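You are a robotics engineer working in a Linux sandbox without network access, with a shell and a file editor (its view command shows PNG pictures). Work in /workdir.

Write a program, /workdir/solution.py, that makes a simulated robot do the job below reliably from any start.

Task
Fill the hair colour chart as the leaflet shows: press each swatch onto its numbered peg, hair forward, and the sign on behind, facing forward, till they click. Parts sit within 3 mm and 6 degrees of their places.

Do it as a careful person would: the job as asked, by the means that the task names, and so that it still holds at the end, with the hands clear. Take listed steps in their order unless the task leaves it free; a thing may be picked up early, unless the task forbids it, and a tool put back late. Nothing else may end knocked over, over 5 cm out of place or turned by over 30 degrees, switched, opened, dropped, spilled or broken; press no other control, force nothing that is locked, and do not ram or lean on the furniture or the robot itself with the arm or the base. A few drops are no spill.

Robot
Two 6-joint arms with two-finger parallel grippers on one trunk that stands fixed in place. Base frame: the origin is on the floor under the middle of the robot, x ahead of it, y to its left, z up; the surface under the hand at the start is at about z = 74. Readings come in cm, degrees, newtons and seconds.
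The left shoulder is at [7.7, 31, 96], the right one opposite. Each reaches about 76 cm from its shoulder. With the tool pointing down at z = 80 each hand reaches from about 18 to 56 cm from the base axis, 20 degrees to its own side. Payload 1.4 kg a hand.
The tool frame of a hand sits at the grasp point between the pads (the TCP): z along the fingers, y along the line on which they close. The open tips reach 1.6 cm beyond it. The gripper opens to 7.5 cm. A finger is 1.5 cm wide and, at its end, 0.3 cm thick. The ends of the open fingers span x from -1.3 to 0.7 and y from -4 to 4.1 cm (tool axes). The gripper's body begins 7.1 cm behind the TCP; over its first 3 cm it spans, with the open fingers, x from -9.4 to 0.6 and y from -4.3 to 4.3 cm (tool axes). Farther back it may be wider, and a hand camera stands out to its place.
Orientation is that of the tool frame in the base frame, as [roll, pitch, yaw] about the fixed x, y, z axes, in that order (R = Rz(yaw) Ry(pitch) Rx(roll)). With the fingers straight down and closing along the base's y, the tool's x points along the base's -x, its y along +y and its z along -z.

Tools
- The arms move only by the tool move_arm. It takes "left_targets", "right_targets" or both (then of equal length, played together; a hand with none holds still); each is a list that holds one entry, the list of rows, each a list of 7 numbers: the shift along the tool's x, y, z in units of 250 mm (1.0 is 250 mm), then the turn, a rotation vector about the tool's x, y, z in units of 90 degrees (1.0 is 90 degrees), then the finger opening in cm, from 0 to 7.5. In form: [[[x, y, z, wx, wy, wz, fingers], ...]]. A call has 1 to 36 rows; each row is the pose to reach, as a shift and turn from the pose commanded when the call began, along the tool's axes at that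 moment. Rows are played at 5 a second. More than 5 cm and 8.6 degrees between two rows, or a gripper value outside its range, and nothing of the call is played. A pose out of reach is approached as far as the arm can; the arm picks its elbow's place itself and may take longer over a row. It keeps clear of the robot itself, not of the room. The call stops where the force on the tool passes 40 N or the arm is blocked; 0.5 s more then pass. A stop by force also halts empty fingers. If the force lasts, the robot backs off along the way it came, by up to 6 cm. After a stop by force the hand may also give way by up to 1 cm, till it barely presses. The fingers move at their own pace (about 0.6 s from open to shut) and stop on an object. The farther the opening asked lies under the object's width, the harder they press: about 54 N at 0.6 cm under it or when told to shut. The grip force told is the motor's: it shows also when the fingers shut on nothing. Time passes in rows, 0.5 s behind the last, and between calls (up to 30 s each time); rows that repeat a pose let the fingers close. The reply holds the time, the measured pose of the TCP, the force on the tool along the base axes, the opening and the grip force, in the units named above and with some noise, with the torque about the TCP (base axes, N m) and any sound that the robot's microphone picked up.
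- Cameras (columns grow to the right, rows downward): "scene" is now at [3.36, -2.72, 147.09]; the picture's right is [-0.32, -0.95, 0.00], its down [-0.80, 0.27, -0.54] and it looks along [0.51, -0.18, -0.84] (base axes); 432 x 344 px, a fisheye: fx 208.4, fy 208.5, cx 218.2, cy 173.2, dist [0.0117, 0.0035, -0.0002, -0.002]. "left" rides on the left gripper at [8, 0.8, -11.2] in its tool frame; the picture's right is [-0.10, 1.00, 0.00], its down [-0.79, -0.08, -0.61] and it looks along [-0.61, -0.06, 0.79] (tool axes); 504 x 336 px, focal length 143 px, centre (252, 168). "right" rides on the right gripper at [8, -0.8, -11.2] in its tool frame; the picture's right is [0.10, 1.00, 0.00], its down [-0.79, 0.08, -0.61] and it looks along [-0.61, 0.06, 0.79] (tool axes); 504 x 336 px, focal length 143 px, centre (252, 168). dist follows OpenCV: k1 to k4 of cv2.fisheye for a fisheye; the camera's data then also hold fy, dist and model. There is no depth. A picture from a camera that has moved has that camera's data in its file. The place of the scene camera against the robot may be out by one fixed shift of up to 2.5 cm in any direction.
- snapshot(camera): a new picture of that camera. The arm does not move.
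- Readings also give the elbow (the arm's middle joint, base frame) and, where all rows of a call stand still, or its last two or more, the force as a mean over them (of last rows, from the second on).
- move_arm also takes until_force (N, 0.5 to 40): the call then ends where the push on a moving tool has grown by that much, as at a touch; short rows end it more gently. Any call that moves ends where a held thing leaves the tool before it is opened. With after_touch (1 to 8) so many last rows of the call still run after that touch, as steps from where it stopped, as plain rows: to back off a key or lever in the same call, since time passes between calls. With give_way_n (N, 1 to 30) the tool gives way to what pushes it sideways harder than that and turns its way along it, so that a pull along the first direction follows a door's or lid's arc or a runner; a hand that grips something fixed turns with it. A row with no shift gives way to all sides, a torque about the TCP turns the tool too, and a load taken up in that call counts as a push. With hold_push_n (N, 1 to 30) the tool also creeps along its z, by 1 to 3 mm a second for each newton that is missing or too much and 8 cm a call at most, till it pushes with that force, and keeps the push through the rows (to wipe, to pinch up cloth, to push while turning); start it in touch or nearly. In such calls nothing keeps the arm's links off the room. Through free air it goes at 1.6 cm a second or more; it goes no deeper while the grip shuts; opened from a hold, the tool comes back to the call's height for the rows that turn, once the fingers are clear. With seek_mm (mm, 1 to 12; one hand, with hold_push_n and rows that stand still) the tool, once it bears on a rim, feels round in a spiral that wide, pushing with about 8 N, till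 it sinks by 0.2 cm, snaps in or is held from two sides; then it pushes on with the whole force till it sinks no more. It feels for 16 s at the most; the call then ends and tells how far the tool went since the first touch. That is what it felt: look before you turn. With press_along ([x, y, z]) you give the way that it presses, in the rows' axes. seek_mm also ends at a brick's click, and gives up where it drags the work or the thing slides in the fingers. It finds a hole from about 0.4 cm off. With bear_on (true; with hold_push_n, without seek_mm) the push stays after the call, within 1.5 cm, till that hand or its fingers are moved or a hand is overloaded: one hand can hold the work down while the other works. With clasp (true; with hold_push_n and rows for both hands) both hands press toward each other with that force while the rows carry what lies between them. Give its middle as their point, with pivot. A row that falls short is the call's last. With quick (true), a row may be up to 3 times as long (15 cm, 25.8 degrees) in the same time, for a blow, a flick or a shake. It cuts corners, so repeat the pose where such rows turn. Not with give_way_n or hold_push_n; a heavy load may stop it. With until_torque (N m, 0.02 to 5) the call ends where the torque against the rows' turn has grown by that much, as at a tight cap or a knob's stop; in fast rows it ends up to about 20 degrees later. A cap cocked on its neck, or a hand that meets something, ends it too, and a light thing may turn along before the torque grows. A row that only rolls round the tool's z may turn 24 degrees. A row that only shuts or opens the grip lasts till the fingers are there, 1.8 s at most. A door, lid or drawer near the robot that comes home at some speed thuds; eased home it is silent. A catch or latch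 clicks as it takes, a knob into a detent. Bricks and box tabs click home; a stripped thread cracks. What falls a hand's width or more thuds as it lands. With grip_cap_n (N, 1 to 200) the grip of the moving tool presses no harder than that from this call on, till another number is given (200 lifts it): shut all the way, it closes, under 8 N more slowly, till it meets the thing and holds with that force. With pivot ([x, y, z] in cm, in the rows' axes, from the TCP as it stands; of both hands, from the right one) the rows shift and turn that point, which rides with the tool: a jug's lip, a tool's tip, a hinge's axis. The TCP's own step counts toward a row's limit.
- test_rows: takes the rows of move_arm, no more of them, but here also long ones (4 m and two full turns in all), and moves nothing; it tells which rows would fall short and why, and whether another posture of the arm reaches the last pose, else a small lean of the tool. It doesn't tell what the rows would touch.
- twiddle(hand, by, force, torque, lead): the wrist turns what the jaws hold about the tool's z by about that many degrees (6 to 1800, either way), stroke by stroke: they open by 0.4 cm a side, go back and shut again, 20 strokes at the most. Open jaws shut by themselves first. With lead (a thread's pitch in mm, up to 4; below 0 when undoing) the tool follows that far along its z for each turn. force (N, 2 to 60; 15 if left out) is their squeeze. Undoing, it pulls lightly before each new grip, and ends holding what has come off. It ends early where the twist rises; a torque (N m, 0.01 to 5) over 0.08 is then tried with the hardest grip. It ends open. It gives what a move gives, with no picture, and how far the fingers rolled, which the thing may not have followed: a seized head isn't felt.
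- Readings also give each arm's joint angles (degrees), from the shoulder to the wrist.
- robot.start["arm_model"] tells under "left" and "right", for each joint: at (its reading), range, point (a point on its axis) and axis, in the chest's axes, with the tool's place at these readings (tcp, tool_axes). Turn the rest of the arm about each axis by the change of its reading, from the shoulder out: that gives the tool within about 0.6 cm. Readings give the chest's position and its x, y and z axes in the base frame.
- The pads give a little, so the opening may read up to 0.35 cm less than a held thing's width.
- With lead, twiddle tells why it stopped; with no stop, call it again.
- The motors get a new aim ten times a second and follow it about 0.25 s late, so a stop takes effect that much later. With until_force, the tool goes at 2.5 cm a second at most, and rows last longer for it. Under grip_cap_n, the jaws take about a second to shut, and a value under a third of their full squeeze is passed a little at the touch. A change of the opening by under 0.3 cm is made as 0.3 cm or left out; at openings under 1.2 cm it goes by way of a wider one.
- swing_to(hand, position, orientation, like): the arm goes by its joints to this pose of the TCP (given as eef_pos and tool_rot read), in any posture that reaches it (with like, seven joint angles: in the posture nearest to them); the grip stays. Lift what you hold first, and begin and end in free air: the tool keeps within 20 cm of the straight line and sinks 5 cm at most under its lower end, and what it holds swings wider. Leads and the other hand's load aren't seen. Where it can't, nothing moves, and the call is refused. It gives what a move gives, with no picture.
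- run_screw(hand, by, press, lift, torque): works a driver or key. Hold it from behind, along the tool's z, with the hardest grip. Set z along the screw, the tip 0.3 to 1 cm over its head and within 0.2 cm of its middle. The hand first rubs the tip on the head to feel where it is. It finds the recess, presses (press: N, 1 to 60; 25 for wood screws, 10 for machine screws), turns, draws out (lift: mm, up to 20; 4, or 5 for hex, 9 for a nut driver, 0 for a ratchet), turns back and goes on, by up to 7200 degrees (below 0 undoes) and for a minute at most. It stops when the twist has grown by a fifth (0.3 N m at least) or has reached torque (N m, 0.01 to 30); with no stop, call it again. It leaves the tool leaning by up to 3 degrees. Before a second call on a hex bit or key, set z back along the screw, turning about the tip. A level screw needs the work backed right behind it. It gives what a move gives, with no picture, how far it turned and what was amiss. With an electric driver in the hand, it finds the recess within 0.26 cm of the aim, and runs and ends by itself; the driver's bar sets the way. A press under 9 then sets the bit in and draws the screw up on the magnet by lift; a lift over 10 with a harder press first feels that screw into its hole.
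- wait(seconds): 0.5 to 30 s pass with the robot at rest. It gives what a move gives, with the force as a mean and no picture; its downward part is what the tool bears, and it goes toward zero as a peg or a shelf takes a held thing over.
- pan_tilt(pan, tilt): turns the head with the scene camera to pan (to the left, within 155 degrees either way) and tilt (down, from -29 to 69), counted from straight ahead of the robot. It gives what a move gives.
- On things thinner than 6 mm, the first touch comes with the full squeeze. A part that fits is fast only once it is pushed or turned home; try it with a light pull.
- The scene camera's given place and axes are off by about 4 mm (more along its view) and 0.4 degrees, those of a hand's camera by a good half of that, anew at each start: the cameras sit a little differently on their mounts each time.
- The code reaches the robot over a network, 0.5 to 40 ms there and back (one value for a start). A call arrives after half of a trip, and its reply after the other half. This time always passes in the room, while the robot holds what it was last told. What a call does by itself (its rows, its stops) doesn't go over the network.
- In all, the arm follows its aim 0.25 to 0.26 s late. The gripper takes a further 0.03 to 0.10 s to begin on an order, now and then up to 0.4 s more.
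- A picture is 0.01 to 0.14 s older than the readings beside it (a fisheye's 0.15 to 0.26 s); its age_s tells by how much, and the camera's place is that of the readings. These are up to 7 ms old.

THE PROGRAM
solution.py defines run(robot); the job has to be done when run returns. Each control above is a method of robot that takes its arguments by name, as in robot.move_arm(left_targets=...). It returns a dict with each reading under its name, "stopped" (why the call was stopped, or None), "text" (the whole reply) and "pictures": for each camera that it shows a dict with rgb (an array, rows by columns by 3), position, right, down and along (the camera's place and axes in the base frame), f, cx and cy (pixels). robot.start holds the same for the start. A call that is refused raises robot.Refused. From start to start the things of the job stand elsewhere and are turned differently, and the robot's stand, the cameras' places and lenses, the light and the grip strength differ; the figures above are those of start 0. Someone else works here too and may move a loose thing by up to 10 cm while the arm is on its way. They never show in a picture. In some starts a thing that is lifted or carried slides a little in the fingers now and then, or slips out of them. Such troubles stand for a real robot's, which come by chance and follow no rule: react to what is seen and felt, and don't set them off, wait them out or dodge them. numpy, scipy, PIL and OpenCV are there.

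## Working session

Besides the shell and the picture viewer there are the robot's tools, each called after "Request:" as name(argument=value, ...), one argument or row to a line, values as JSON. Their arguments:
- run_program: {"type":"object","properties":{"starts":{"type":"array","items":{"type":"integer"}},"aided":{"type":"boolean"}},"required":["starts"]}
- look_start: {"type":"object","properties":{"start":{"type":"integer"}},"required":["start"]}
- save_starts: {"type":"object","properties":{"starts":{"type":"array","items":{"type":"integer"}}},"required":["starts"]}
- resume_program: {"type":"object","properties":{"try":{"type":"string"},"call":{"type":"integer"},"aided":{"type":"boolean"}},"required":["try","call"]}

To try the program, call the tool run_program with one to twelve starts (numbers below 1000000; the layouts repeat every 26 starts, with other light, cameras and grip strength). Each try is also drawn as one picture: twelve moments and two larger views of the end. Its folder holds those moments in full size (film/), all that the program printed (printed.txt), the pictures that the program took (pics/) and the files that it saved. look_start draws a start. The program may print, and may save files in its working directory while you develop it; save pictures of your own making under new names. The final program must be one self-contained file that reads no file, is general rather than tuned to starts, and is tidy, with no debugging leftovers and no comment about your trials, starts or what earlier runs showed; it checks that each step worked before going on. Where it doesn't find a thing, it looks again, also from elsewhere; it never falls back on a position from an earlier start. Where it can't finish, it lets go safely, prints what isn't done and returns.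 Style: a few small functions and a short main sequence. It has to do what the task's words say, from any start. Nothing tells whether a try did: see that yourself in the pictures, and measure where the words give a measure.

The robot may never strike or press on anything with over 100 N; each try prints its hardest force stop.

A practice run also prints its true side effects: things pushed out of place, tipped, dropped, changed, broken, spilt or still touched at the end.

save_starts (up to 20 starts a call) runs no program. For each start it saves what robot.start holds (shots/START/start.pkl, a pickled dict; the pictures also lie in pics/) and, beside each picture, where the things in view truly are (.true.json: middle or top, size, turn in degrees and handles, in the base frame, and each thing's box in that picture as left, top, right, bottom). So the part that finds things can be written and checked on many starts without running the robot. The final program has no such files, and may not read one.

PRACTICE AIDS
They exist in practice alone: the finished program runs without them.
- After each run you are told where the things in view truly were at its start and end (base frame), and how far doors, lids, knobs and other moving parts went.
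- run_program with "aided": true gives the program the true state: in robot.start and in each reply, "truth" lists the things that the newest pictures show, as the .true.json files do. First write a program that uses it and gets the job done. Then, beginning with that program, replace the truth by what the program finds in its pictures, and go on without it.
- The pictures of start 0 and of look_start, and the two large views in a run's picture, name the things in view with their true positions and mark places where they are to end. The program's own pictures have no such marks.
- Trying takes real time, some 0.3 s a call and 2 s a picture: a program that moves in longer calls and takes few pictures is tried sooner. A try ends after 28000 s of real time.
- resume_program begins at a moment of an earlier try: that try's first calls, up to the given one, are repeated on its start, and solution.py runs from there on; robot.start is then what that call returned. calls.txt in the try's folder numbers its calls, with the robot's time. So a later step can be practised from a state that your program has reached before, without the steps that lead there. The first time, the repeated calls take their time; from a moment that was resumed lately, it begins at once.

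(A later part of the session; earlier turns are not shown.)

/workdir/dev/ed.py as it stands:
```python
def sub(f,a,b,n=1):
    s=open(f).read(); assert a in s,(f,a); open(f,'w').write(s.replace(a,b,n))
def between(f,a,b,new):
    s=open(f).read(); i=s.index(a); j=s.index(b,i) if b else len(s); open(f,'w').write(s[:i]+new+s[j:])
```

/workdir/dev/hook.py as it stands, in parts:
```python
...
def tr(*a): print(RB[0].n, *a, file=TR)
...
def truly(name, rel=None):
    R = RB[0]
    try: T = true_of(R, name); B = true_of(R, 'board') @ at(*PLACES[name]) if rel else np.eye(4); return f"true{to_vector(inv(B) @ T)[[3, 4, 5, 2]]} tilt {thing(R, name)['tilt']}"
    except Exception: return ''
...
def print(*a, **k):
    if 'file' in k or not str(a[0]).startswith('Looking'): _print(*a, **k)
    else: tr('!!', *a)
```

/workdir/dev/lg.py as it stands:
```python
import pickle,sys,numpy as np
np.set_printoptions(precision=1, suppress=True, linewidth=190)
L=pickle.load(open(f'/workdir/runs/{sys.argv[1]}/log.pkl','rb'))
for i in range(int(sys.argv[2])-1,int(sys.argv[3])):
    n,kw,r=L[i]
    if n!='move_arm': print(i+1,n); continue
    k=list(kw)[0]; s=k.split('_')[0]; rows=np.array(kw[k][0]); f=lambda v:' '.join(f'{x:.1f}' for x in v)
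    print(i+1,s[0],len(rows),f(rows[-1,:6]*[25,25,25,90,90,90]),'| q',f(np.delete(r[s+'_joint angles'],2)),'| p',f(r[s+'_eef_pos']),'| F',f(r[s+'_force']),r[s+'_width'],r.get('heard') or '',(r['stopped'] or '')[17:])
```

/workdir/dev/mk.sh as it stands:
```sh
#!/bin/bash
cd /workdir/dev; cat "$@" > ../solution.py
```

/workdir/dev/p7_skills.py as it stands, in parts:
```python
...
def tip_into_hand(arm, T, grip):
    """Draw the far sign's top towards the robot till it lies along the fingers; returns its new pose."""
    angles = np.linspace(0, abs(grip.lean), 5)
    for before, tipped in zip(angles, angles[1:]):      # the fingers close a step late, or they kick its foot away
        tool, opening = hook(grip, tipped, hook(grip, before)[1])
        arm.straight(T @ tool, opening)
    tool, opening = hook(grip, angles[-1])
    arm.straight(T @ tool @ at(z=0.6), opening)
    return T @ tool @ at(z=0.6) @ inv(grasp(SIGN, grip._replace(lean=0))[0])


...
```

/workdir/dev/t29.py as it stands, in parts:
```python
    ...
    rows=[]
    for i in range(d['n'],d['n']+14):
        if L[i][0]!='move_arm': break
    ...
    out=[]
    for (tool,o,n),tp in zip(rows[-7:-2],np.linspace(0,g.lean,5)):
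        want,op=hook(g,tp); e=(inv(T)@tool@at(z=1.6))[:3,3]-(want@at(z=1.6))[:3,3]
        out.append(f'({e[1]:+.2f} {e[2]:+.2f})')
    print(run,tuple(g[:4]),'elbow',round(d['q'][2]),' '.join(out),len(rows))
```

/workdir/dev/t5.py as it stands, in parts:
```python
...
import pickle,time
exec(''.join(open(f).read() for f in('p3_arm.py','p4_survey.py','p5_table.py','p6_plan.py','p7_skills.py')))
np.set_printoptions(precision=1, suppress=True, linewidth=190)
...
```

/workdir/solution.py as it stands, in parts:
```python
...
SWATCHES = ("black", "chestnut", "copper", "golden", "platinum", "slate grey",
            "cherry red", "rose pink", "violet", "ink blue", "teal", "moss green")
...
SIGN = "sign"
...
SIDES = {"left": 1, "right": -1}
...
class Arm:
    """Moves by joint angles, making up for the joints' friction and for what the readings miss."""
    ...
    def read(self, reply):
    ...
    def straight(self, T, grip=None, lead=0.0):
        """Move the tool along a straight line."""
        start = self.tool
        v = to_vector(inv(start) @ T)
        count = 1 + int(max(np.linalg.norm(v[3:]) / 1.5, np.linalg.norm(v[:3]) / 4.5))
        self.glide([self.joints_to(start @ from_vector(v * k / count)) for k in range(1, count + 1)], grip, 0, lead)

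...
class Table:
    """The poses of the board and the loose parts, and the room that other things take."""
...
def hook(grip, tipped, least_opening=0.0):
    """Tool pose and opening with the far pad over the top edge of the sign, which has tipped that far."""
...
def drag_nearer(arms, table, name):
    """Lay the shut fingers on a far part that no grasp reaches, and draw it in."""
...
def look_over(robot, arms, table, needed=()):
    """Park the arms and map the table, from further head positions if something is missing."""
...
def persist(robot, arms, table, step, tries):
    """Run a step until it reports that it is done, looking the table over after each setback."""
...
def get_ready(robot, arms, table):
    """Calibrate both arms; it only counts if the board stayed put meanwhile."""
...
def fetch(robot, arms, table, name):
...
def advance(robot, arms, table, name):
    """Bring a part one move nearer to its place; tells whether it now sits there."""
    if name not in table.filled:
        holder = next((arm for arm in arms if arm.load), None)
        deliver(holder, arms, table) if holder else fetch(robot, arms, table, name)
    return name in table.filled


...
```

```bash
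cd /workdir/dev; cat ../runs/042_start214/trace.txt; python lg.py 042_start214 16 40
```

```text
17 survey [42.62  0.95] -90 missing [] tilted [('hair c', [70.6, -20.4, 74.8], 100)] off ['sign']
17 DRAG sign [ 72.33 -20.33  75.4 ] true[ 70.6 -20.4  71.4 -71. ] tilt 100
20  part ['0.42/47', '0.96/73', '0.47/40'] [ 0.55  0.32 -0.2  -0.6 ] POSTURE1 true[ 70.6 -20.4  71.4 -71. ] tilt 100
29 survey [42.63  0.95] -90 missing [] tilted [('hair c', [64.5, -22.7, 74.8], 100)] off ['sign']
29 PICK sign right (0, 0, 40, 0, 0, 1)
32  part ['0.28/36', '0.99/133', '0.53/48'] [ 0.3   0.59 -0.14 -0.12] POSTURE1 true[ 64.5 -22.7  71.4 -41. ] tilt 100
35  part2 share 0.97/141 [ 0.33 -0.12 -0.02 -0.04]
41  held 1.72 [ 0.   -0.   -0.35 -0.03 -0.25 -0.2 ]
42 ROLL handover [36. 30. 84.] 120 [ 65.  69.  87. -65.  -6. -88.] [-12.  30.  92.  73. -13.  48.]
46 PICK sign left (0, 180, -20, 0, 0, 0)
49  part ['0.97/161', '0.53/47', '0.55/47'] [-0.09  0.14  0.35 -0.02]  
52  part2 share 0.93/127 [ 0.06 -0.01 -0.03  0.01]
57  held 0.43 [-0.    0.02  0.   -0.06 -0.    0.06]
63 SEAT sign
67  load share 0.96/76 [ 0.07 -0.03  0.01  0.01  0.02 -0.  ] 0.43 
67  place share 1.00/53 [-0.33  1.31  0.15 -0.49 -0.05  3.  ] true[-0.5 -0.2  2.9  0. ] tilt 2
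74  load share 0.96/76 [-0.02  0.    0.02  0.01 -0.   -0.  ] 0.43 
74  place share 1.00/58 [ 0.14  0.39  0.31 -0.19  0.06  1.66] true[-0.2  0.   1.8  0. ] tilt 1
75  DROP True calls 1 [-0.26  0.06  0.2   0.03 -0.09 -0.  ]
77    HEARD snap None
78  PRESS 1 calls 3 [-0.41  0.17  0.13  0.02 -0.1  -0.12]
16 wait
17 snapshot
18 r 30 -13.0 49.1 14.4 -32.7 -15.0 42.8 | q 4.9 63.4 54.6 29.8 91.5 94.5 | p 68.6 -20.7 81.4 | F -4.6 -0.8 0.2 3.04  
19 r 1 -0.2 0.1 -0.4 0.3 0.1 -0.3 | q 4.8 63.4 54.6 29.8 91.4 94.4 | p 68.7 -20.8 81.4 | F -2.1 0.3 -0.3 3.04  
20 snapshot
21 r 4 0.1 -2.7 5.3 0.1 -0.2 0.1 | q 4.8 70.6 52.7 24.5 91.5 94.7 | p 69.3 -20.7 76.1 | F -3.3 -0.9 0.3 0.0  
22 r 2 -0.6 -5.5 2.7 7.3 -1.4 -1.3 | q 4.8 71.1 53.4 23.5 91.8 94.4 | p 69.1 -20.8 75.3 | F -1.4 -0.2 7.2 0.0  
23 r 8 -3.7 -5.0 -4.8 -1.9 0.8 1.0 | q 1.3 55.1 87.9 3.2 89.5 92.2 | p 62.6 -24.2 75.3 | F 5.5 1.3 2.4 0.0  
24 r 5 0.5 7.1 -6.3 -8.1 1.0 1.0 | q 1.3 48.9 86.8 10.4 89.4 92.3 | p 62.7 -24.1 80.2 | F -0.6 -0.9 -1.2 0.0  
25 r 27 -21.9 -21.9 -34.5 34.6 14.8 -43.0 | q -41.1 8.6 100.1 74.8 89.8 4.7 | p 25.3 -46.3 96.2 | F 0.5 0.0 -0.5 0.0  
26 swing_to
27 pan_tilt
28 wait
29 snapshot
30 r 24 -10.1 46.7 12.5 -10.7 -40.7 -2.7 | q 12.9 59.9 52.1 37.3 114.0 49.3 | p 64.9 -20.3 83.5 | F -3.6 -0.8 0.6 3.6  
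31 r 1 -0.1 -0.2 -0.6 -0.0 0.5 -0.2 | q 12.8 59.9 52.2 37.3 114.0 49.2 | p 64.9 -20.4 83.5 | F -1.9 -1.1 -0.6 3.6  
32 snapshot
33 r 3 2.0 -0.5 4.0 2.2 -0.6 0.4 | q 12.8 66.5 48.1 36.3 115.3 49.9 | p 65.5 -20.6 79.5 | F -3.0 -1.1 0.5 3.6  
34 r 1 -0.2 0.0 -0.5 -0.3 0.5 -0.4 | q 12.7 66.5 48.1 36.3 115.2 49.8 | p 65.5 -20.7 79.6 | F -3.7 -0.5 0.4 3.6  
35 snapshot
36 r 1 1.4 -0.3 1.1 0.9 -0.2 -0.6 | q 13.0 66.5 49.6 34.4 115.7 49.9 | p 65.6 -20.6 79.1 | F -0.5 -0.3 1.5 3.6  
37 r 2 1.7 -0.4 2.2 0.0 0.0 -0.3 | q 13.1 68.3 52.1 29.9 115.8 49.9 | p 65.4 -20.5 76.4 | F 1.0 0.3 0.8 3.6  
38 r 1 0.0 0.0 0.1 0.3 0.0 -0.2 | q 13.3 68.7 51.5 30.3 116.2 49.9 | p 65.4 -20.4 76.3 | F -5.5 -2.4 2.8 3.6  
39 r 4 -1.1 0.4 -0.9 -1.1 -0.6 0.8 | q 13.2 68.7 51.4 30.3 116.3 49.9 | p 65.5 -20.6 76.4 | F -0.5 -1.2 0.5 1.72  
40 r 1 -0.2 -0.0 0.0 0.0 -0.2 0.2 | q 13.1 68.7 51.4 30.3 116.3 49.9 | p 65.5 -20.7 76.4 | F 0.7 0.1 0.1 1.72  
```

```bash
cd /workdir/dev; cat > ex14.py <<'E'
def run(robot):
    arms, table = [Arm(robot, side) for side in SIDES], Table()
    persist(robot, arms, table, lambda: get_ready(robot, arms, table), 4)
    far = sorted(SWATCHES, key=lambda n: -min(np.linalg.norm((table.parts[n] - a.home)[:2, 3]) for a in arms))[:2]
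    for name in far:
        persist(robot, arms, table, lambda: drag_nearer(arms, table, name) or True, 1)
        look_over(robot, arms, table); tr('DRAG after', truly(name))
    for name in far + [SIGN]:
        print(name, persist(robot, arms, table, lambda: advance(robot, arms, table, name), 12))
E
./mk.sh p[1-8]_*.py ex14.py hook.py; python -m py_compile ../solution.py; cat sm.py
```

```text
import sys,glob,re,collections
for f in sorted(glob.glob(f'/workdir/runs/{sys.argv[1]}_*/trace.txt')):
    L=open(f).read().split('\n'); c=collections.OrderedDict()
    for a in L:
        if '!!' in a: c.setdefault(a.split('again: ')[1][:60].replace('the ',''),[]).append(a.split()[0])
        if 'SLID' in a: c.setdefault('SLID',[]).append(a.split()[0])
        if 'DROP False' in a: c.setdefault('nodrop',[]).append(a.split()[0])
        if 'PRESS 0' in a: c.setdefault('noclick',[]).append(a.split()[0])
        if 'not taken' in a: c.setdefault('nottaken',[]).append(a.split()[0])
        if 'HEARD' in a and 'snap None' not in a and 'left the tool' not in a: c.setdefault(a.split('HEARD')[1][:70],[]).append(a.split()[0])
    print(f.split('/')[3],'picks',sum('PICK' in a for a in L),'|',*[f"{k}:{','.join(v[:4])}{'..x%d'%len(v) if len(v)>4 else ''};" for k,v in c.items()],*[a for a in L if 'pulled' in a])
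```

Request:
run_program(
  starts=[214,217,210,21,20,208],
  aided=true,
)

```text
start 214: the program ran to its end; ended at 410 s after 245 calls; force stops 0; side effects: none; picture: runs/043_start214/film.png
truly, at the start (base frame, cm): colour chart board middle [48.6, 0.4, 75.1], turned -91.0 degrees; rose pink hair swatch middle [37.3, 20.5, 74.9], turned -82.0 degrees; copper hair swatch middle [39.6, 26.8, 74.9], turned -79.0 degrees; teal hair swatch middle [44.2, 36.3, 74.9], turned -110.0 degrees; platinum hair swatch middle [55.9, 20.1, 74.9], turned -98.0 degrees; cherry red hair swatch middle [53.5, 26.5, 74.9], turned -66.0 degrees; black hair swatch middle [57.4, 34.6, 74.9], turned 42.0 degrees; moss green hair swatch middle [41.7, -21.0, 74.9], turned -96.0 degrees; golden hair swatch middle [43.0, -27.3, 74.9], turned -115.0 degrees; violet hair swatch middle [35.5, -36.4, 74.9], turned -59.0 degrees; chestnut hair swatch middle [59.1, -21.3, 74.9], turned -120.0 degrees; ink blue hair swatch middle [54.7, -28.7, 74.9], turned -92.0 degrees; slate grey hair swatch middle [65.3, -35.5, 74.9], turned -84.0 degrees; hair colour sign middle [73.2, -19.7, 77.4], turned -61.0 degrees
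truly, at the end (base frame, cm): colour chart board middle [44.6, 1.7, 75.1], turned -90.0 degrees; rose pink hair swatch middle [37.3, 20.5, 74.9], turned -82.0 degrees; copper hair swatch middle [39.6, 26.8, 74.9], turned -79.0 degrees; teal hair swatch middle [44.2, 36.3, 74.9], turned -110.0 degrees; platinum hair swatch middle [55.9, 20.1, 74.9], turned -98.0 degrees; cherry red hair swatch middle [53.5, 26.5, 74.9], turned -66.0 degrees; moss green hair swatch middle [41.7, -21.0, 74.9], turned -96.0 degrees; golden hair swatch middle [43.0, -27.3, 74.9], turned -115.0 degrees; violet hair swatch middle [35.5, -36.4, 74.9], turned -59.0 degrees; chestnut hair swatch middle [47.5, 9.1, 76.3], turned -91.0 degrees; ink blue hair swatch middle [54.7, -28.7, 74.9], turned -92.0 degrees; slate grey hair swatch middle [47.6, -10.6, 76.3], turned -90.0 degrees; hair colour sign middle [54.5, 1.7, 78.8], turned -90.0 degrees; colour chart leaflet middle [78.4, 18.1, 87.3], turned -95.0 degrees
slate grey True
chestnut True
sign True

start 217: the program ran to its end; ended at 447 s after 265 calls; force stops 0; side effects: none; picture: runs/043_start217/film.png
truly, at the start (base frame, cm): colour chart board middle [41.8, -4.7, 75.1], turned -10.0 degrees; rose pink hair swatch middle [43.6, 15.5, 74.9], turned -70.0 degrees; copper hair swatch middle [35.0, 22.9, 74.9], turned -105.0 degrees; teal hair swatch middle [42.0, 29.5, 74.9], turned -79.0 degrees; platinum hair swatch middle [58.2, 15.8, 74.9], turned -136.0 degrees; cherry red hair swatch middle [50.7, 23.6, 74.9], turned -83.0 degrees; black hair swatch middle [61.6, 34.2, 74.9], turned -92.0 degrees; moss green hair swatch middle [47.6, -24.8, 74.9], turned -66.0 degrees; golden hair swatch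 middle [32.9, -29.3, 74.9], turned -91.0 degrees; violet hair swatch middle [36.1, -42.2, 74.9], turned -93.0 degrees; chestnut hair swatch middle [57.6, -26.0, 74.9], turned 128.0 degrees; ink blue hair swatch middle [56.5, -33.8, 74.9], turned -69.0 degrees; slate grey hair swatch middle [51.0, -41.9, 74.9], turned -77.0 degrees; hair colour sign middle [65.7, -32.0, 77.4], turned -82.0 degrees
truly, at the end (base frame, cm): colour chart board middle [41.8, -4.7, 75.1], turned -10.0 degrees; rose pink hair swatch middle [43.6, 15.5, 74.9], turned -70.0 degrees; copper hair swatch middle [35.0, 22.9, 74.9], turned -105.0 degrees; teal hair swatch middle [42.0, 29.5, 74.9], turned -79.0 degrees; platinum hair swatch middle [49.5, -3.1, 76.3], turned -12.0 degrees; cherry red hair swatch middle [50.7, 23.8, 74.9], turned -79.0 degrees; black hair swatch middle [30.3, 0.4, 76.3], turned -10.0 degrees; moss green hair swatch middle [47.6, -24.8, 74.9], turned -66.0 degrees; golden hair swatch middle [32.9, -29.3, 74.9], turned -91.0 degrees; violet hair swatch middle [36.1, -42.2, 74.9], turned -93.0 degrees; chestnut hair swatch middle [57.6, -26.0, 74.9], turned 128.0 degrees; ink blue hair swatch middle [56.5, -33.8, 74.9], turned -69.0 degrees; slate grey hair swatch middle [51.0, -41.9, 74.9], turned -77.0 degrees; hair colour sign middle [43.6, 5.0, 78.8], turned -11.0 degrees; colour chart leaflet middle [75.7, -0.2, 87.3], turned -93.0 degrees
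black True
platinum True
sign True

start 210: the program ran to its end; ended at 464 s after 289 calls; force stops 0; side effects: none; picture: runs/043_start210/film.png
truly, at the start (base frame, cm): colour chart board middle [50.9, -0.9, 75.1], turned -90.0 degrees; rose pink hair swatch middle [39.4, 21.1, 74.9], turned -21.0 degrees; copper hair swatch middle [44.8, 28.4, 74.9], turned -92.0 degrees; teal hair swatch middle [41.6, 36.6, 74.9], turned -91.0 degrees; platinum hair swatch middle [52.6, 20.5, 74.9], turned 82.0 degrees; cherry red hair swatch middle [58.9, 26.4, 74.9], turned 92.0 degrees; black hair swatch middle [59.3, 37.2, 74.9], turned -68.0 degrees; moss green hair swatch middle [39.1, -21.0, 74.9], turned -101.0 degrees; golden hair swatch middle [41.2, -27.1, 74.9], turned -99.0 degrees; violet hair swatch middle [47.1, -38.9, 74.9], turned -64.0 degrees; chestnut hair swatch middle [59.9, -20.0, 74.9], turned -83.0 degrees; ink blue hair swatch middle [63.0, -28.3, 74.9], turned -107.0 degrees; slate grey hair swatch middle [52.2, -28.2, 74.9], turned -70.0 degrees; hair colour sign middle [79.1, -22.3, 77.4], turned -76.0 degrees
truly, at the end (base frame, cm): colour chart board middle [44.6, 1.4, 75.1], turned -89.0 degrees; rose pink hair swatch middle [39.4, 21.1, 74.9], turned -21.0 degrees; copper hair swatch middle [44.8, 28.4, 74.9], turned -92.0 degrees; platinum hair swatch middle [52.6, 20.5, 74.9], turned 82.0 degrees; cherry red hair swatch middle [58.9, 26.4, 74.9], turned 92.0 degrees; moss green hair swatch middle [39.1, -21.0, 74.9], turned -101.0 degrees; golden hair swatch middle [41.2, -27.1, 74.9], turned -99.0 degrees; violet hair swatch middle [47.1, -38.9, 74.9], turned -64.0 degrees; chestnut hair swatch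 middle [47.4, 8.8, 76.3], turned -88.0 degrees; ink blue hair swatch middle [38.2, -1.2, 76.3], turned -89.0 degrees; slate grey hair swatch middle [52.2, -28.2, 74.9], turned -70.0 degrees; hair colour sign middle [54.5, 1.6, 78.8], turned -89.0 degrees; colour chart leaflet middle [80.5, 15.9, 87.3], turned -101.0 degrees
ink blue True
chestnut True
sign True

start 21: the program ran to its end; ended at 526 s after 314 calls; force stops 0; side effects: none; picture: runs/043_start21/film.png
truly, at the start (base frame, cm): colour chart board middle [53.2, 4.1, 75.1], turned 19.0 degrees; rose pink hair swatch middle [52.0, 27.8, 74.9], turned 87.0 degrees; copper hair swatch middle [51.9, 32.8, 74.9], turned -90.0 degrees; teal hair swatch middle [39.0, 34.2, 74.9], turned -71.0 degrees; platinum hair swatch middle [67.3, 24.3, 74.9], turned -100.0 degrees; cherry red hair swatch middle [63.2, 33.3, 74.9], turned -88.0 degrees; black hair swatch middle [52.5, 44.3, 74.9], turned -69.0 degrees; moss green hair swatch middle [51.6, -17.2, 74.9], turned -91.0 degrees; golden hair swatch middle [45.7, -22.5, 74.9], turned -104.0 degrees; violet hair swatch middle [48.1, -31.3, 74.9], turned -62.0 degrees; chestnut hair swatch middle [61.1, -15.7, 74.9], turned -92.0 degrees; ink blue hair swatch middle [62.6, -22.4, 74.9], turned 67.0 degrees; slate grey hair swatch middle [57.8, -32.5, 74.9], turned -72.0 degrees; hair colour sign middle [77.5, -14.1, 77.4], turned -105.0 degrees
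truly, at the end (base frame, cm): colour chart board middle [43.1, 3.2, 75.1], turned 22.0 degrees; rose pink hair swatch middle [52.0, 27.8, 74.9], turned 87.0 degrees; copper hair swatch middle [51.8, 32.7, 74.9], turned -92.0 degrees; teal hair swatch middle [39.0, 34.2, 74.9], turned -71.0 degrees; platinum hair swatch middle [48.8, 8.7, 76.3], turned 21.0 degrees; cherry red hair swatch middle [34.1, -7.3, 76.3], turned 21.0 degrees; black hair swatch middle [52.5, 44.3, 74.9], turned -69.0 degrees; moss green hair swatch middle [51.6, -17.2, 74.9], turned -91.0 degrees; golden hair swatch middle [45.7, -22.5, 74.9], turned -104.0 degrees; violet hair swatch middle [48.1, -31.3, 74.9], turned -62.0 degrees; chestnut hair swatch middle [61.1, -15.7, 74.9], turned -92.0 degrees; ink blue hair swatch middle [62.6, -22.4, 74.9], turned 67.0 degrees; slate grey hair swatch middle [57.8, -32.5, 74.9], turned -72.0 degrees; hair colour sign middle [39.4, 12.4, 78.8], turned 22.0 degrees
platinum True
cherry red True
sign True

start 20: the program ran to its end; ended at 494 s after 292 calls; force stops 0; side effects: none; picture: runs/043_start20/film.png
truly, at the start (base frame, cm): colour chart board middle [48.9, 9.3, 75.1], turned -88.0 degrees; rose pink hair swatch middle [43.9, 32.5, 74.9], turned -79.0 degrees; copper hair swatch middle [47.1, 39.0, 74.9], turned -91.0 degrees; teal hair swatch middle [46.1, 45.3, 74.9], turned -89.0 degrees; platinum hair swatch middle [60.6, 31.1, 74.9], turned -77.0 degrees; cherry red hair swatch middle [59.7, 37.5, 74.9], turned -81.0 degrees; black hair swatch middle [64.7, 48.4, 74.9], turned 48.0 degrees; moss green hair swatch middle [39.9, -10.8, 74.9], turned -70.0 degrees; golden hair swatch middle [44.6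, -17.3, 74.9], turned -102.0 degrees; violet hair swatch middle [39.6, -24.4, 74.9], turned -59.0 degrees; chestnut hair swatch middle [52.7, -10.6, 74.9], turned -80.0 degrees; ink blue hair swatch middle [55.8, -17.0, 74.9], turned -89.0 degrees; slate grey hair swatch middle [63.5, -28.1, 74.9], turned 110.0 degrees; hair colour sign middle [72.9, -17.7, 77.4], turned -94.0 degrees
truly, at the end (base frame, cm): colour chart board middle [46.6, 9.3, 75.1], turned -87.0 degrees; rose pink hair swatch middle [43.9, 32.5, 74.9], turned -79.0 degrees; copper hair swatch middle [47.1, 39.0, 74.9], turned -91.0 degrees; teal hair swatch middle [46.1, 45.3, 74.9], turned -89.0 degrees; platinum hair swatch middle [50.0, 2.1, 76.3], turned -87.0 degrees; cherry red hair swatch middle [59.7, 37.5, 74.9], turned -81.0 degrees; black hair swatch middle [49.0, 21.7, 76.3], turned -88.0 degrees; moss green hair swatch middle [39.9, -10.8, 74.9], turned -70.0 degrees; golden hair swatch middle [44.6, -17.3, 74.9], turned -102.0 degrees; violet hair swatch middle [39.6, -24.4, 74.9], turned -59.0 degrees; chestnut hair swatch middle [52.7, -10.6, 74.9], turned -80.0 degrees; ink blue hair swatch middle [55.8, -17.0, 74.9], turned -89.0 degrees; slate grey hair swatch middle [63.5, -28.1, 74.9], turned 110.0 degrees; hair colour sign middle [56.5, 9.8, 78.8], turned -87.0 degrees; colour chart leaflet middle [81.4, 17.5, 87.3], turned -97.0 degrees
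black True
platinum True
sign True

start 208: the program ran to its end; ended at 501 s after 311 calls; force stops 1, the hardest at 40 N; side effects: none; picture: runs/043_start208/film.png
truly, at the start (base frame, cm): colour chart board middle [49.4, -6.2, 75.1], turned 15.0 degrees; rose pink hair swatch middle [45.7, 15.9, 74.9], turned -103.0 degrees; copper hair swatch middle [50.9, 22.2, 74.9], turned -86.0 degrees; teal hair swatch middle [47.9, 31.5, 74.9], turned -97.0 degrees; platinum hair swatch middle [58.0, 14.1, 74.9], turned -108.0 degrees; cherry red hair swatch middle [67.3, 17.4, 74.9], turned -98.0 degrees; black hair swatch middle [57.7, 34.0, 74.9], turned 21.0 degrees; moss green hair swatch middle [42.1, -26.5, 74.9], turned -58.0 degrees; golden hair swatch middle [52.0, -30.0, 74.9], turned -102.0 degrees; violet hair swatch middle [44.7, -38.5, 74.9], turned -165.0 degrees; chestnut hair swatch middle [66.0, -26.3, 74.9], turned -56.0 degrees; ink blue hair swatch middle [61.4, -34.0, 74.9], turned -101.0 degrees; slate grey hair swatch middle [52.9, -39.9, 74.9], turned -13.0 degrees; hair colour sign middle [74.6, -33.9, 77.4], turned -99.0 degrees
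truly, at the end (base frame, cm): colour chart board middle [41.5, -7.0, 75.1], turned 18.0 degrees; rose pink hair swatch middle [45.7, 15.9, 74.9], turned -103.0 degrees; copper hair swatch middle [50.9, 22.2, 74.9], turned -86.0 degrees; teal hair swatch middle [47.9, 31.5, 74.9], turned -97.0 degrees; platinum hair swatch middle [58.0, 14.1, 74.9], turned -108.0 degrees; cherry red hair swatch middle [31.9, -17.0, 76.3], turned 18.0 degrees; black hair swatch middle [57.7, 34.0, 74.9], turned 21.0 degrees; moss green hair swatch middle [42.1, -26.5, 74.9], turned -58.0 degrees; golden hair swatch middle [52.0, -30.0, 74.9], turned -102.0 degrees; violet hair swatch middle [44.7, -38.5, 74.9], turned -165.0 degrees; chestnut hair swatch middle [33.6, -6.5, 76.3], turned 17.0 degrees; ink blue hair swatch middle [61.4, -34.0, 74.9], turned -101.0 degrees; slate grey hair swatch middle [52.9, -39.9, 74.9], turned -13.0 degrees; hair colour sign middle [38.5, 2.4, 78.8], turned 18.0 degrees
cherry red True
chestnut True
sign True
```

```bash
cd /workdir/dev; python sm.py 043; grep -h "DRAG" ../runs/043_*/trace.txt; python t29.py 043
```

```text
043_start20 picks 7 | nottaken:131; 105 BOARD pulled [0. 0.] 0 [-2.  0.]
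043_start208 picks 6 |  None stopped in row 4 (right hand): the force on the tool passed its :181; right arm was stopped: stopped in row 4 (right hand): th:181; fingers do not get to chestnut:217; 107 BOARD pulled [0. 0.] 0 [-8. -1.]
043_start21 picks 7 | fingers missed sign:252; 107 BOARD pulled [0. 0.] 0 [-10.  -1.]
043_start210 picks 6 | fingers missed sign:225; 104 BOARD pulled [0. 0.] 0 [-6.  2.]
043_start214 picks 4 | 104 BOARD pulled [0. 0.] 0 [-4.  1.]
043_start217 picks 6 |
81 DRAG black [63.35 49.8  74.  ] true[62.6  50.29 74.   48.  ] tilt 0
93 DRAG after true[55.08 44.8  74.5  92.  ] tilt 90
93 DRAG platinum [63.6  31.28 74.  ] true[ 63.35  31.73  74.   -77.  ] tilt 0
105 DRAG after true[ 60.15  32.53  74.   -77.  ] tilt 0
81 DRAG cherry red [71.95 17.55 74.  ] true[ 70.09  17.01  74.   -98.  ] tilt 0
95 DRAG after true[ 66.49  18.61  74.   -98.  ] tilt 0
95 DRAG chestnut [ 70.4  -24.05  74.  ] true[ 68.34 -24.72  74.   -56.  ] tilt 0
107 DRAG after true[ 63.94 -26.12  74.   -56.  ] tilt 0
81 DRAG platinum [68.75 22.8  74.  ] true[  70.08   23.81   74.   -100.  ] tilt 0
95 DRAG after true[  68.81   29.84   74.   -112.  ] tilt 0
95 DRAG cherry red [64.6 32.  74. ] true[ 65.42  34.55  74.   -89.  ] tilt 0
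107 DRAG after true[ 60.02  35.45  74.   -89.  ] tilt 0
78 DRAG ink blue [ 65.45 -27.83  74.  ] true[  65.7   -29.12   74.   -107.  ] tilt 0
92 DRAG after true[  63.33  -30.11   74.   -111.  ] tilt 0
92 DRAG chestnut [ 62.75 -18.6   74.  ] true[ 62.7  -19.66  74.   -83.  ] tilt 0
104 DRAG after true[ 58.08 -22.81  74.   -80.  ] tilt 0
80 DRAG slate grey [ 67.9  -36.62  74.  ] true[ 68.1  -35.21  74.   -84.  ] tilt 0
92 DRAG after true[ 62.31 -35.25  74.   -85.  ] tilt 0
92 DRAG chestnut [ 60.7 -23.7  74. ] true[  61.54  -22.71   74.   -120.  ] tilt 0
104 DRAG after true[  60.01  -24.12   74.   -125.  ] tilt 0
84 DRAG black [64.05 33.7  74.  ] true[ 64.42  34.1   74.   -92.  ] tilt 0
98 DRAG after true[ 58.82  34.95  74.   -93.  ] tilt 0
98 DRAG platinum [59.82 13.58 74.  ] true[  60.16   13.77   74.   -136.  ] tilt 0
111 DRAG after true[  57.15   17.27   74.   -139.  ] tilt 0
043_start20 (0, 0, 0, 50) elbow 58 (+0.04 -0.15) (-0.13 -0.41) (-0.19 -0.28) (-0.32 -0.62) (-0.19 -0.40) 8
043_start208 (0, 0, 0, 45) elbow 59 (+0.03 +0.12) (-0.09 -0.17) (-0.02 -0.08) (-0.44 -0.73) (-0.32 -0.57) 9
043_start21 (2.5, 0, 0, 60) elbow 52 (-0.00 -0.11) (-0.03 -0.22) (-0.34 -0.78) (-0.18 -0.15) (-0.15 -0.30) 8
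043_start210 (-2.5, 180, 0, 60) elbow 46 (-0.08 -0.02) (-0.15 -0.27) (+0.20 +0.70) (-0.42 -0.78) (-0.18 -0.42) 8
043_start214 (-2.5, 0, 15, 45) elbow 49 (-0.03 -0.12) (-0.07 -0.27) (-0.12 -0.17) (-0.41 -0.52) (-0.36 -0.39) 9
043_start217 (-2.5, 0, 15, 25) elbow 58 (+0.10 +0.06) (+0.05 +0.09) (-0.06 -0.09) (-0.11 -0.09) (-0.17 -0.09) 9
```

```bash
cd /workdir/dev; for r in 21 210; do sed -n '/PICK sign/,$p' ../runs/043_start$r/trace.txt | grep -v "match\|load\|place" | head -16; done; python lg.py 043_start21 243 253;  python lg.py 043_start210 216 226; awk '$1>=165 && $1<=240' ../runs/043_start208/trace.txt; python lg.py 043_start208 176 183
```

```text
237 PICK sign right (2, 0, 0, 60, 0, 0)
241  part ['0.96/93', '0.46/38', '0.69/67'] [-3.55 -0.35 -0.03 -0.2 ]  
244  part2 share 0.90/96 [-0.02  0.01 -0.    0.05]
252   SETBACK in pick the fingers missed the sign share 0.90/96
252 !! Looking again: the fingers missed the sign
259 survey [42.27  2.03] 22 missing [] tilted [] off []
259 PICK sign right (6, 180, 30, 50, 0, 0)
262  part ['0.98/87', '0.49/56', '0.31/30'] [ 0.28 -0.23  0.03 -0.08]  
265  part2 share 0.90/113 [ 0.07  0.04 -0.06  0.1 ]
274  held 0.44 [ 0.   -0.12 -0.    0.07  0.    0.02]
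275 STAGE sign [36. 21.] -120
283 PICK sign left (0, 0, 0, 0, 0, 0)
287  part ['0.98/152', '0.54/51', '0.56/53'] [-0.05  0.22  0.04  0.01]  
290  part2 share 0.85/134 [0.13 0.03 0.02 0.06]
295  held 0.44 [-0.    0.14  0.   -0.02 -0.    0.05]
296 SEAT sign
209 PICK sign right (-2, 180, 0, 60, 0, 0)
214  part ['0.99/110', '0.24/24', '0.63/65'] [-2.85 -0.09 -0.31 -0.16]  
217  part2 share 0.93/111 [-0.08  0.04  0.11  0.01]
225   SETBACK in pick the fingers missed the sign share 0.93/111
225 !! Looking again: the fingers missed the sign
233 survey [44.23  2.58] -89 missing [] tilted [] off ['platinum']
233 PICK sign right (-2, 0, 15, 60, 0, 0)
236  part ['1.00/99', '0.27/27', '0.60/57'] [ 0.39  0.11  0.15 -0.07]  
239  part2 share 0.98/118 [-0.15  0.11  0.03  0.11]
249  held 0.43 [ 0.    0.09 -0.    0.09  0.    0.03]
250 STAGE sign [ 33. -24.] -60
257 PICK sign left (-2, 0, 30, 0, 0, 0)
261  part ['0.98/163', '0.44/46', '0.56/58'] [ 0.4  -0.27 -0.24  0.02]  
264  part2 share 0.86/144 [-0.08  0.03 -0.06 -0.01]
270  held 0.44 [ 0.   -0.2   0.    0.05  0.    0.16]
271 SEAT sign
243 r 1 -0.2 0.3 -0.2 0.3 0.1 -0.3 | q 14.0 73.1 51.7 -0.9 115.3 103.5 | p 76.2 -15.8 82.0 | F -0.6 -0.2 1.5 4.44  
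244 snapshot
245 r 1 0.1 -1.7 0.6 0.5 -0.4 -0.5 | q 14.1 73.7 52.0 -2.3 115.5 103.6 | p 76.2 -15.7 81.5 | F -4.9 -1.3 2.2 4.44  
246 r 2 0.0 -1.6 1.4 -0.8 0.0 0.4 | q 14.1 77.5 50.6 -4.0 115.6 103.5 | p 76.1 -15.8 78.6 | F -5.8 -0.9 1.8 4.44  
247 r 2 0.3 0.8 -2.1 -1.0 0.4 0.8 | q 14.9 73.7 58.6 -8.7 116.2 103.7 | p 74.8 -15.4 78.9 | F 5.3 0.9 -0.9 4.44  
248 r 2 -0.0 -0.7 -1.4 0.0 -0.0 -0.0 | q 15.7 70.3 66.4 -12.0 116.7 104.4 | p 73.0 -15.0 78.4 | F 6.5 2.1 -3.4 3.33  
249 r 1 -0.0 -1.1 -1.0 0.0 -0.0 -0.0 | q 16.5 67.8 72.0 -15.3 117.5 105.0 | p 71.7 -14.7 78.5 | F 5.8 1.6 -1.9 2.44  
250 r 2 0.0 -1.4 -0.6 0.0 -0.0 -0.0 | q 17.0 67.3 75.9 -18.3 117.6 105.3 | p 70.5 -14.4 77.3 | F 3.6 1.6 -1.1 1.85  
251 r 1 -0.9 -1.3 1.6 1.5 -1.1 -1.1 | q 16.6 68.5 73.0 -17.1 117.8 105.1 | p 71.4 -14.6 77.7 | F -4.6 -0.7 1.8 1.33  
252 r 4 0.6 1.1 -0.6 -0.9 0.9 0.6 | q 16.7 68.4 73.0 -17.2 117.8 105.1 | p 71.5 -14.6 77.7 | F -0.1 -0.8 0.5 0.0  
253 r 4 0.0 0.1 -0.0 -0.1 0.1 0.0 | q 16.7 68.4 73.0 -17.2 117.8 105.1 | p 71.5 -14.5 77.8 | F -0.6 1.1 0.1 3.0  
216 r 1 0.2 -1.2 -0.4 0.7 -0.1 -0.4 | q 10.1 76.3 46.0 -1.8 85.7 -90.1 | p 78.0 -20.3 82.0 | F 5.4 0.9 -1.4 4.42  
217 snapshot
218 r 1 0.3 1.0 0.7 0.3 0.4 0.5 | q 10.1 77.2 45.3 -2.0 85.8 -90.1 | p 78.0 -20.4 81.4 | F -5.4 -1.0 1.5 4.42  
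219 r 2 0.0 2.4 1.4 -0.0 -0.3 -0.1 | q 10.1 81.4 43.4 -4.4 85.7 -90.0 | p 78.0 -20.3 78.6 | F -8.3 -1.3 2.3 4.42  
220 r 3 -0.2 -0.9 -2.0 1.1 0.0 -0.5 | q 10.1 76.2 54.5 -11.1 85.7 -90.1 | p 76.7 -20.6 78.8 | F 6.9 1.3 -2.2 4.42  
221 r 2 0.4 0.7 -1.4 -0.0 0.3 0.4 | q 9.9 71.7 63.2 -16.5 85.7 -90.2 | p 75.6 -21.1 79.7 | F 3.5 0.7 -1.3 3.31  
222 r 2 -0.0 1.1 -1.0 -0.0 -0.2 0.1 | q 9.7 69.8 70.3 -19.1 85.4 -90.2 | p 73.5 -21.6 77.7 | F 4.7 1.3 -2.0 2.42  
223 r 1 -0.1 1.5 -0.6 -0.1 0.4 -0.1 | q 9.7 68.9 74.5 -22.9 85.4 -90.1 | p 72.5 -21.7 77.0 | F 3.5 -0.3 -1.3 1.82  
224 r 1 0.1 1.5 1.2 -1.8 0.0 -0.2 | q 9.8 70.2 71.7 -22.0 85.8 -90.3 | p 73.3 -21.7 77.3 | F -4.3 -0.5 1.5 1.33  
225 r 4 -0.1 -1.1 -0.3 1.2 -0.1 -0.1 | q 9.8 70.2 71.7 -22.0 85.7 -90.3 | p 73.3 -21.7 77.3 | F -2.0 0.1 0.2 0.0  
226 r 4 0.0 0.0 0.0 -0.0 -0.1 0.0 | q 9.7 70.2 71.6 -22.0 85.7 -90.3 | p 73.3 -21.7 77.3 | F -1.1 -0.4 0.6 3.0  
166  part2 share 1.00/30 [-0.08  0.01 -0.    0.  ]
171  held 2.55 [-0.13 -0.   -0.    0.   -0.1   0.24]
172 SEAT cherry red
176   match 0.9 best 0.9 0
176  load share 1.00/30 [-0.  0.  0. -0.  0.  0.] 2.55 
176  place share 1.00/453 [-0.18  0.33  0.21 -0.33  0.02  3.5 ] true[-0.29 -0.13  3.5  -0.  ] tilt 1
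180   match 0.97 best 0.97 0
180  load share 1.00/453 [-0.  0.  0. -0.  0.  0.] 2.55 
180  place share 0.99/417 [-0.07 -0.19  0.06  0.    0.03  1.6 ] true[ 0.03 -0.12  1.6  -0.  ] tilt 0
181    HEARD None stopped in row 4 (right hand): the force on the tool passed its limit at 40 N (the readings are from after the stop); the commanded pose is now the measured one
181   SETBACK in drop_onto_peg the right arm was stopped: stopped in row 4 (right hand): the force on the tool passed its limit at 40 N (the readings are from after the stop); the commanded pose is now the measured one share 0.99/417
181 !! Looking again: the right arm was stopped: stopped in row 4 (right hand): the force on the tool passed its limit at 40 N (the readings are from after the stop); the commanded pose is now the measured one
188 survey [43.59 -6.58] 18 missing ['cherry red'] tilted [] off ['black']
188 SEAT cherry red
191   match 0.95 best 0.95 0
191  load share 0.40/240 [-0.  0.  0. -0.  0.  0.] 2.55 
191  place share 1.00/454 [-0.28  0.    0.01 -0.1  -0.36  3.52] true[-0.09 -0.5   3.5  -0.  ] tilt 0
196   match 0.96 best 0.96 0
196  load share 1.00/454 [-0.  0.  0. -0.  0.  0.] 2.55 
196  place share 0.99/417 [-0.1  -0.13  0.07  0.13 -0.03  1.66] true[ 0.12 -0.15  1.6  -0.  ] tilt 0
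197  DROP True calls 1 [ 0.2  -0.04 -0.03 -0.01  0.06  0.14]
200    HEARD snap None
201  PRESS 1 calls 4 [ 0.47 -0.18 -0.01 -0.05  0.04  0.08]
203 PICK chestnut right (0, 0, 25, 0, 0, 0)
207  part ['1.00/30', '0.88/21', '0.70/21'] [ 7.68  0.01 -0.14 -0.09]  
211  part2 share 1.00/30 [0.38 0.06 0.04 0.07]
217   SETBACK in pick the fingers do not get to the chestnut share 1.00/30
217 !! Looking again: the fingers do not get to the chestnut
224 survey [43.58 -6.59] 18 missing [] tilted [] off ['black']
224 PICK chestnut right (0, 0, 30, 0, 0, 0)
227  part ['1.00/30', '0.88/21', '0.70/21'] [ 0.45 -0.03 -0.09  0.07]  
230  part2 share 1.00/30 [-0.11  0.   -0.04 -0.04]
238  held 2.51 [ 0.02  0.   -0.   -0.   -0.07 -0.25]
239 SEAT chestnut
176 snapshot
177 r 2 -0.3 -0.1 2.3 0.4 0.3 0.5 | q 21.9 18.0 132.5 26.7 85.3 96.0 | p 30.8 -13.9 79.2 | F -0.2 0.3 1.3 2.55  
178 r 1 -0.0 0.8 -0.2 -1.0 0.1 -0.2 | q 21.7 18.2 132.5 26.1 85.2 95.8 | p 31.0 -13.9 79.1 | F -2.3 -0.7 0.8 2.55  
179 r 1 0.1 -0.4 -0.1 0.2 -0.3 -0.2 | q 21.9 18.2 132.5 26.1 85.3 95.9 | p 31.0 -13.8 79.2 | F 1.6 0.5 0.9 2.55  
180 snapshot
181 r 5 -0.2 -0.5 1.9 0.9 -0.0 0.2 | q 21.5 19.4 133.2 24.6 85.2 95.9 | p 30.9 -14.0 78.4 | F 0.2 -0.7 -0.6 2.55  (right hand): the force on the tool passed its limit at 40 N (the readings are from after the stop); the commanded pose is now the measured one
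182 r 4 0.0 0.0 0.0 -0.0 0.0 -0.0 | q 21.5 19.4 133.2 24.6 85.2 95.8 | p 30.9 -14.0 78.4 | F 0.6 0.0 -0.1 2.55  
183 r 4 0.5 0.5 -5.4 -0.7 0.1 -0.2 | q 21.5 11.6 128.8 37.1 85.2 95.8 | p 30.9 -14.0 83.3 | F -0.2 0.6 -1.3 2.55  
```

```bash
cd /workdir/dev; python - <<'E'
from ed import *
sub('p7_skills.py','''    angles = np.linspace(0, abs(grip.lean), 5)
    for before, tipped in zip(angles, angles[1:]):      # the fingers close a step late, or they kick its foot away
        tool, opening = hook(grip, tipped, hook(grip, before)[1])
        arm.straight(T @ tool, opening)
    tool, opening = hook(grip, angles[-1])
''','''    for tipped in np.arange(5, abs(grip.lean) + 1, 5):      # the fingers close late, or they kick its foot away
        tool, opening = hook(grip, tipped, hook(grip, max(tipped - 10, 0))[1])
        arm.straight(T @ tool, opening)
    tool, opening = hook(grip, abs(grip.lean))
''')
s=open('t29.py').read()
s=s.replace("range(d['n'],d['n']+14)","range(d['n'],d['n']+30)").replace("for (tool,o,n),tp in zip(rows[-7:-2],np.linspace(0,g.lean,5)):","A=np.arange(0,g.lean+1,5)\n    for (tool,o,n),tp in zip(rows[-2-len(A):-2],A):").replace("hook(g,tp)","hook(g,tp,hook(g,max(tp-10,0))[1])").replace("f'({e[1]:+.2f} {e[2]:+.2f})'","f'{e[1]:+.1f}/{e[2]:+.1f}'")
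open('t29.py','w').write(s)
E
cat > ex15.py <<'E'
def run(robot):
    arms, table = [Arm(robot, side) for side in SIDES], Table()
    persist(robot, arms, table, lambda: get_ready(robot, arms, table), 4)
    table.pulls = 3
    print(persist(robot, arms, table, lambda: fetch(robot, arms, table, SIGN) or any(a.load for a in arms), 4))
E
./mk.sh p[1-8]_*.py ex15.py hook.py; python -m py_compile ../solution.py
```

```text
(no output)
```

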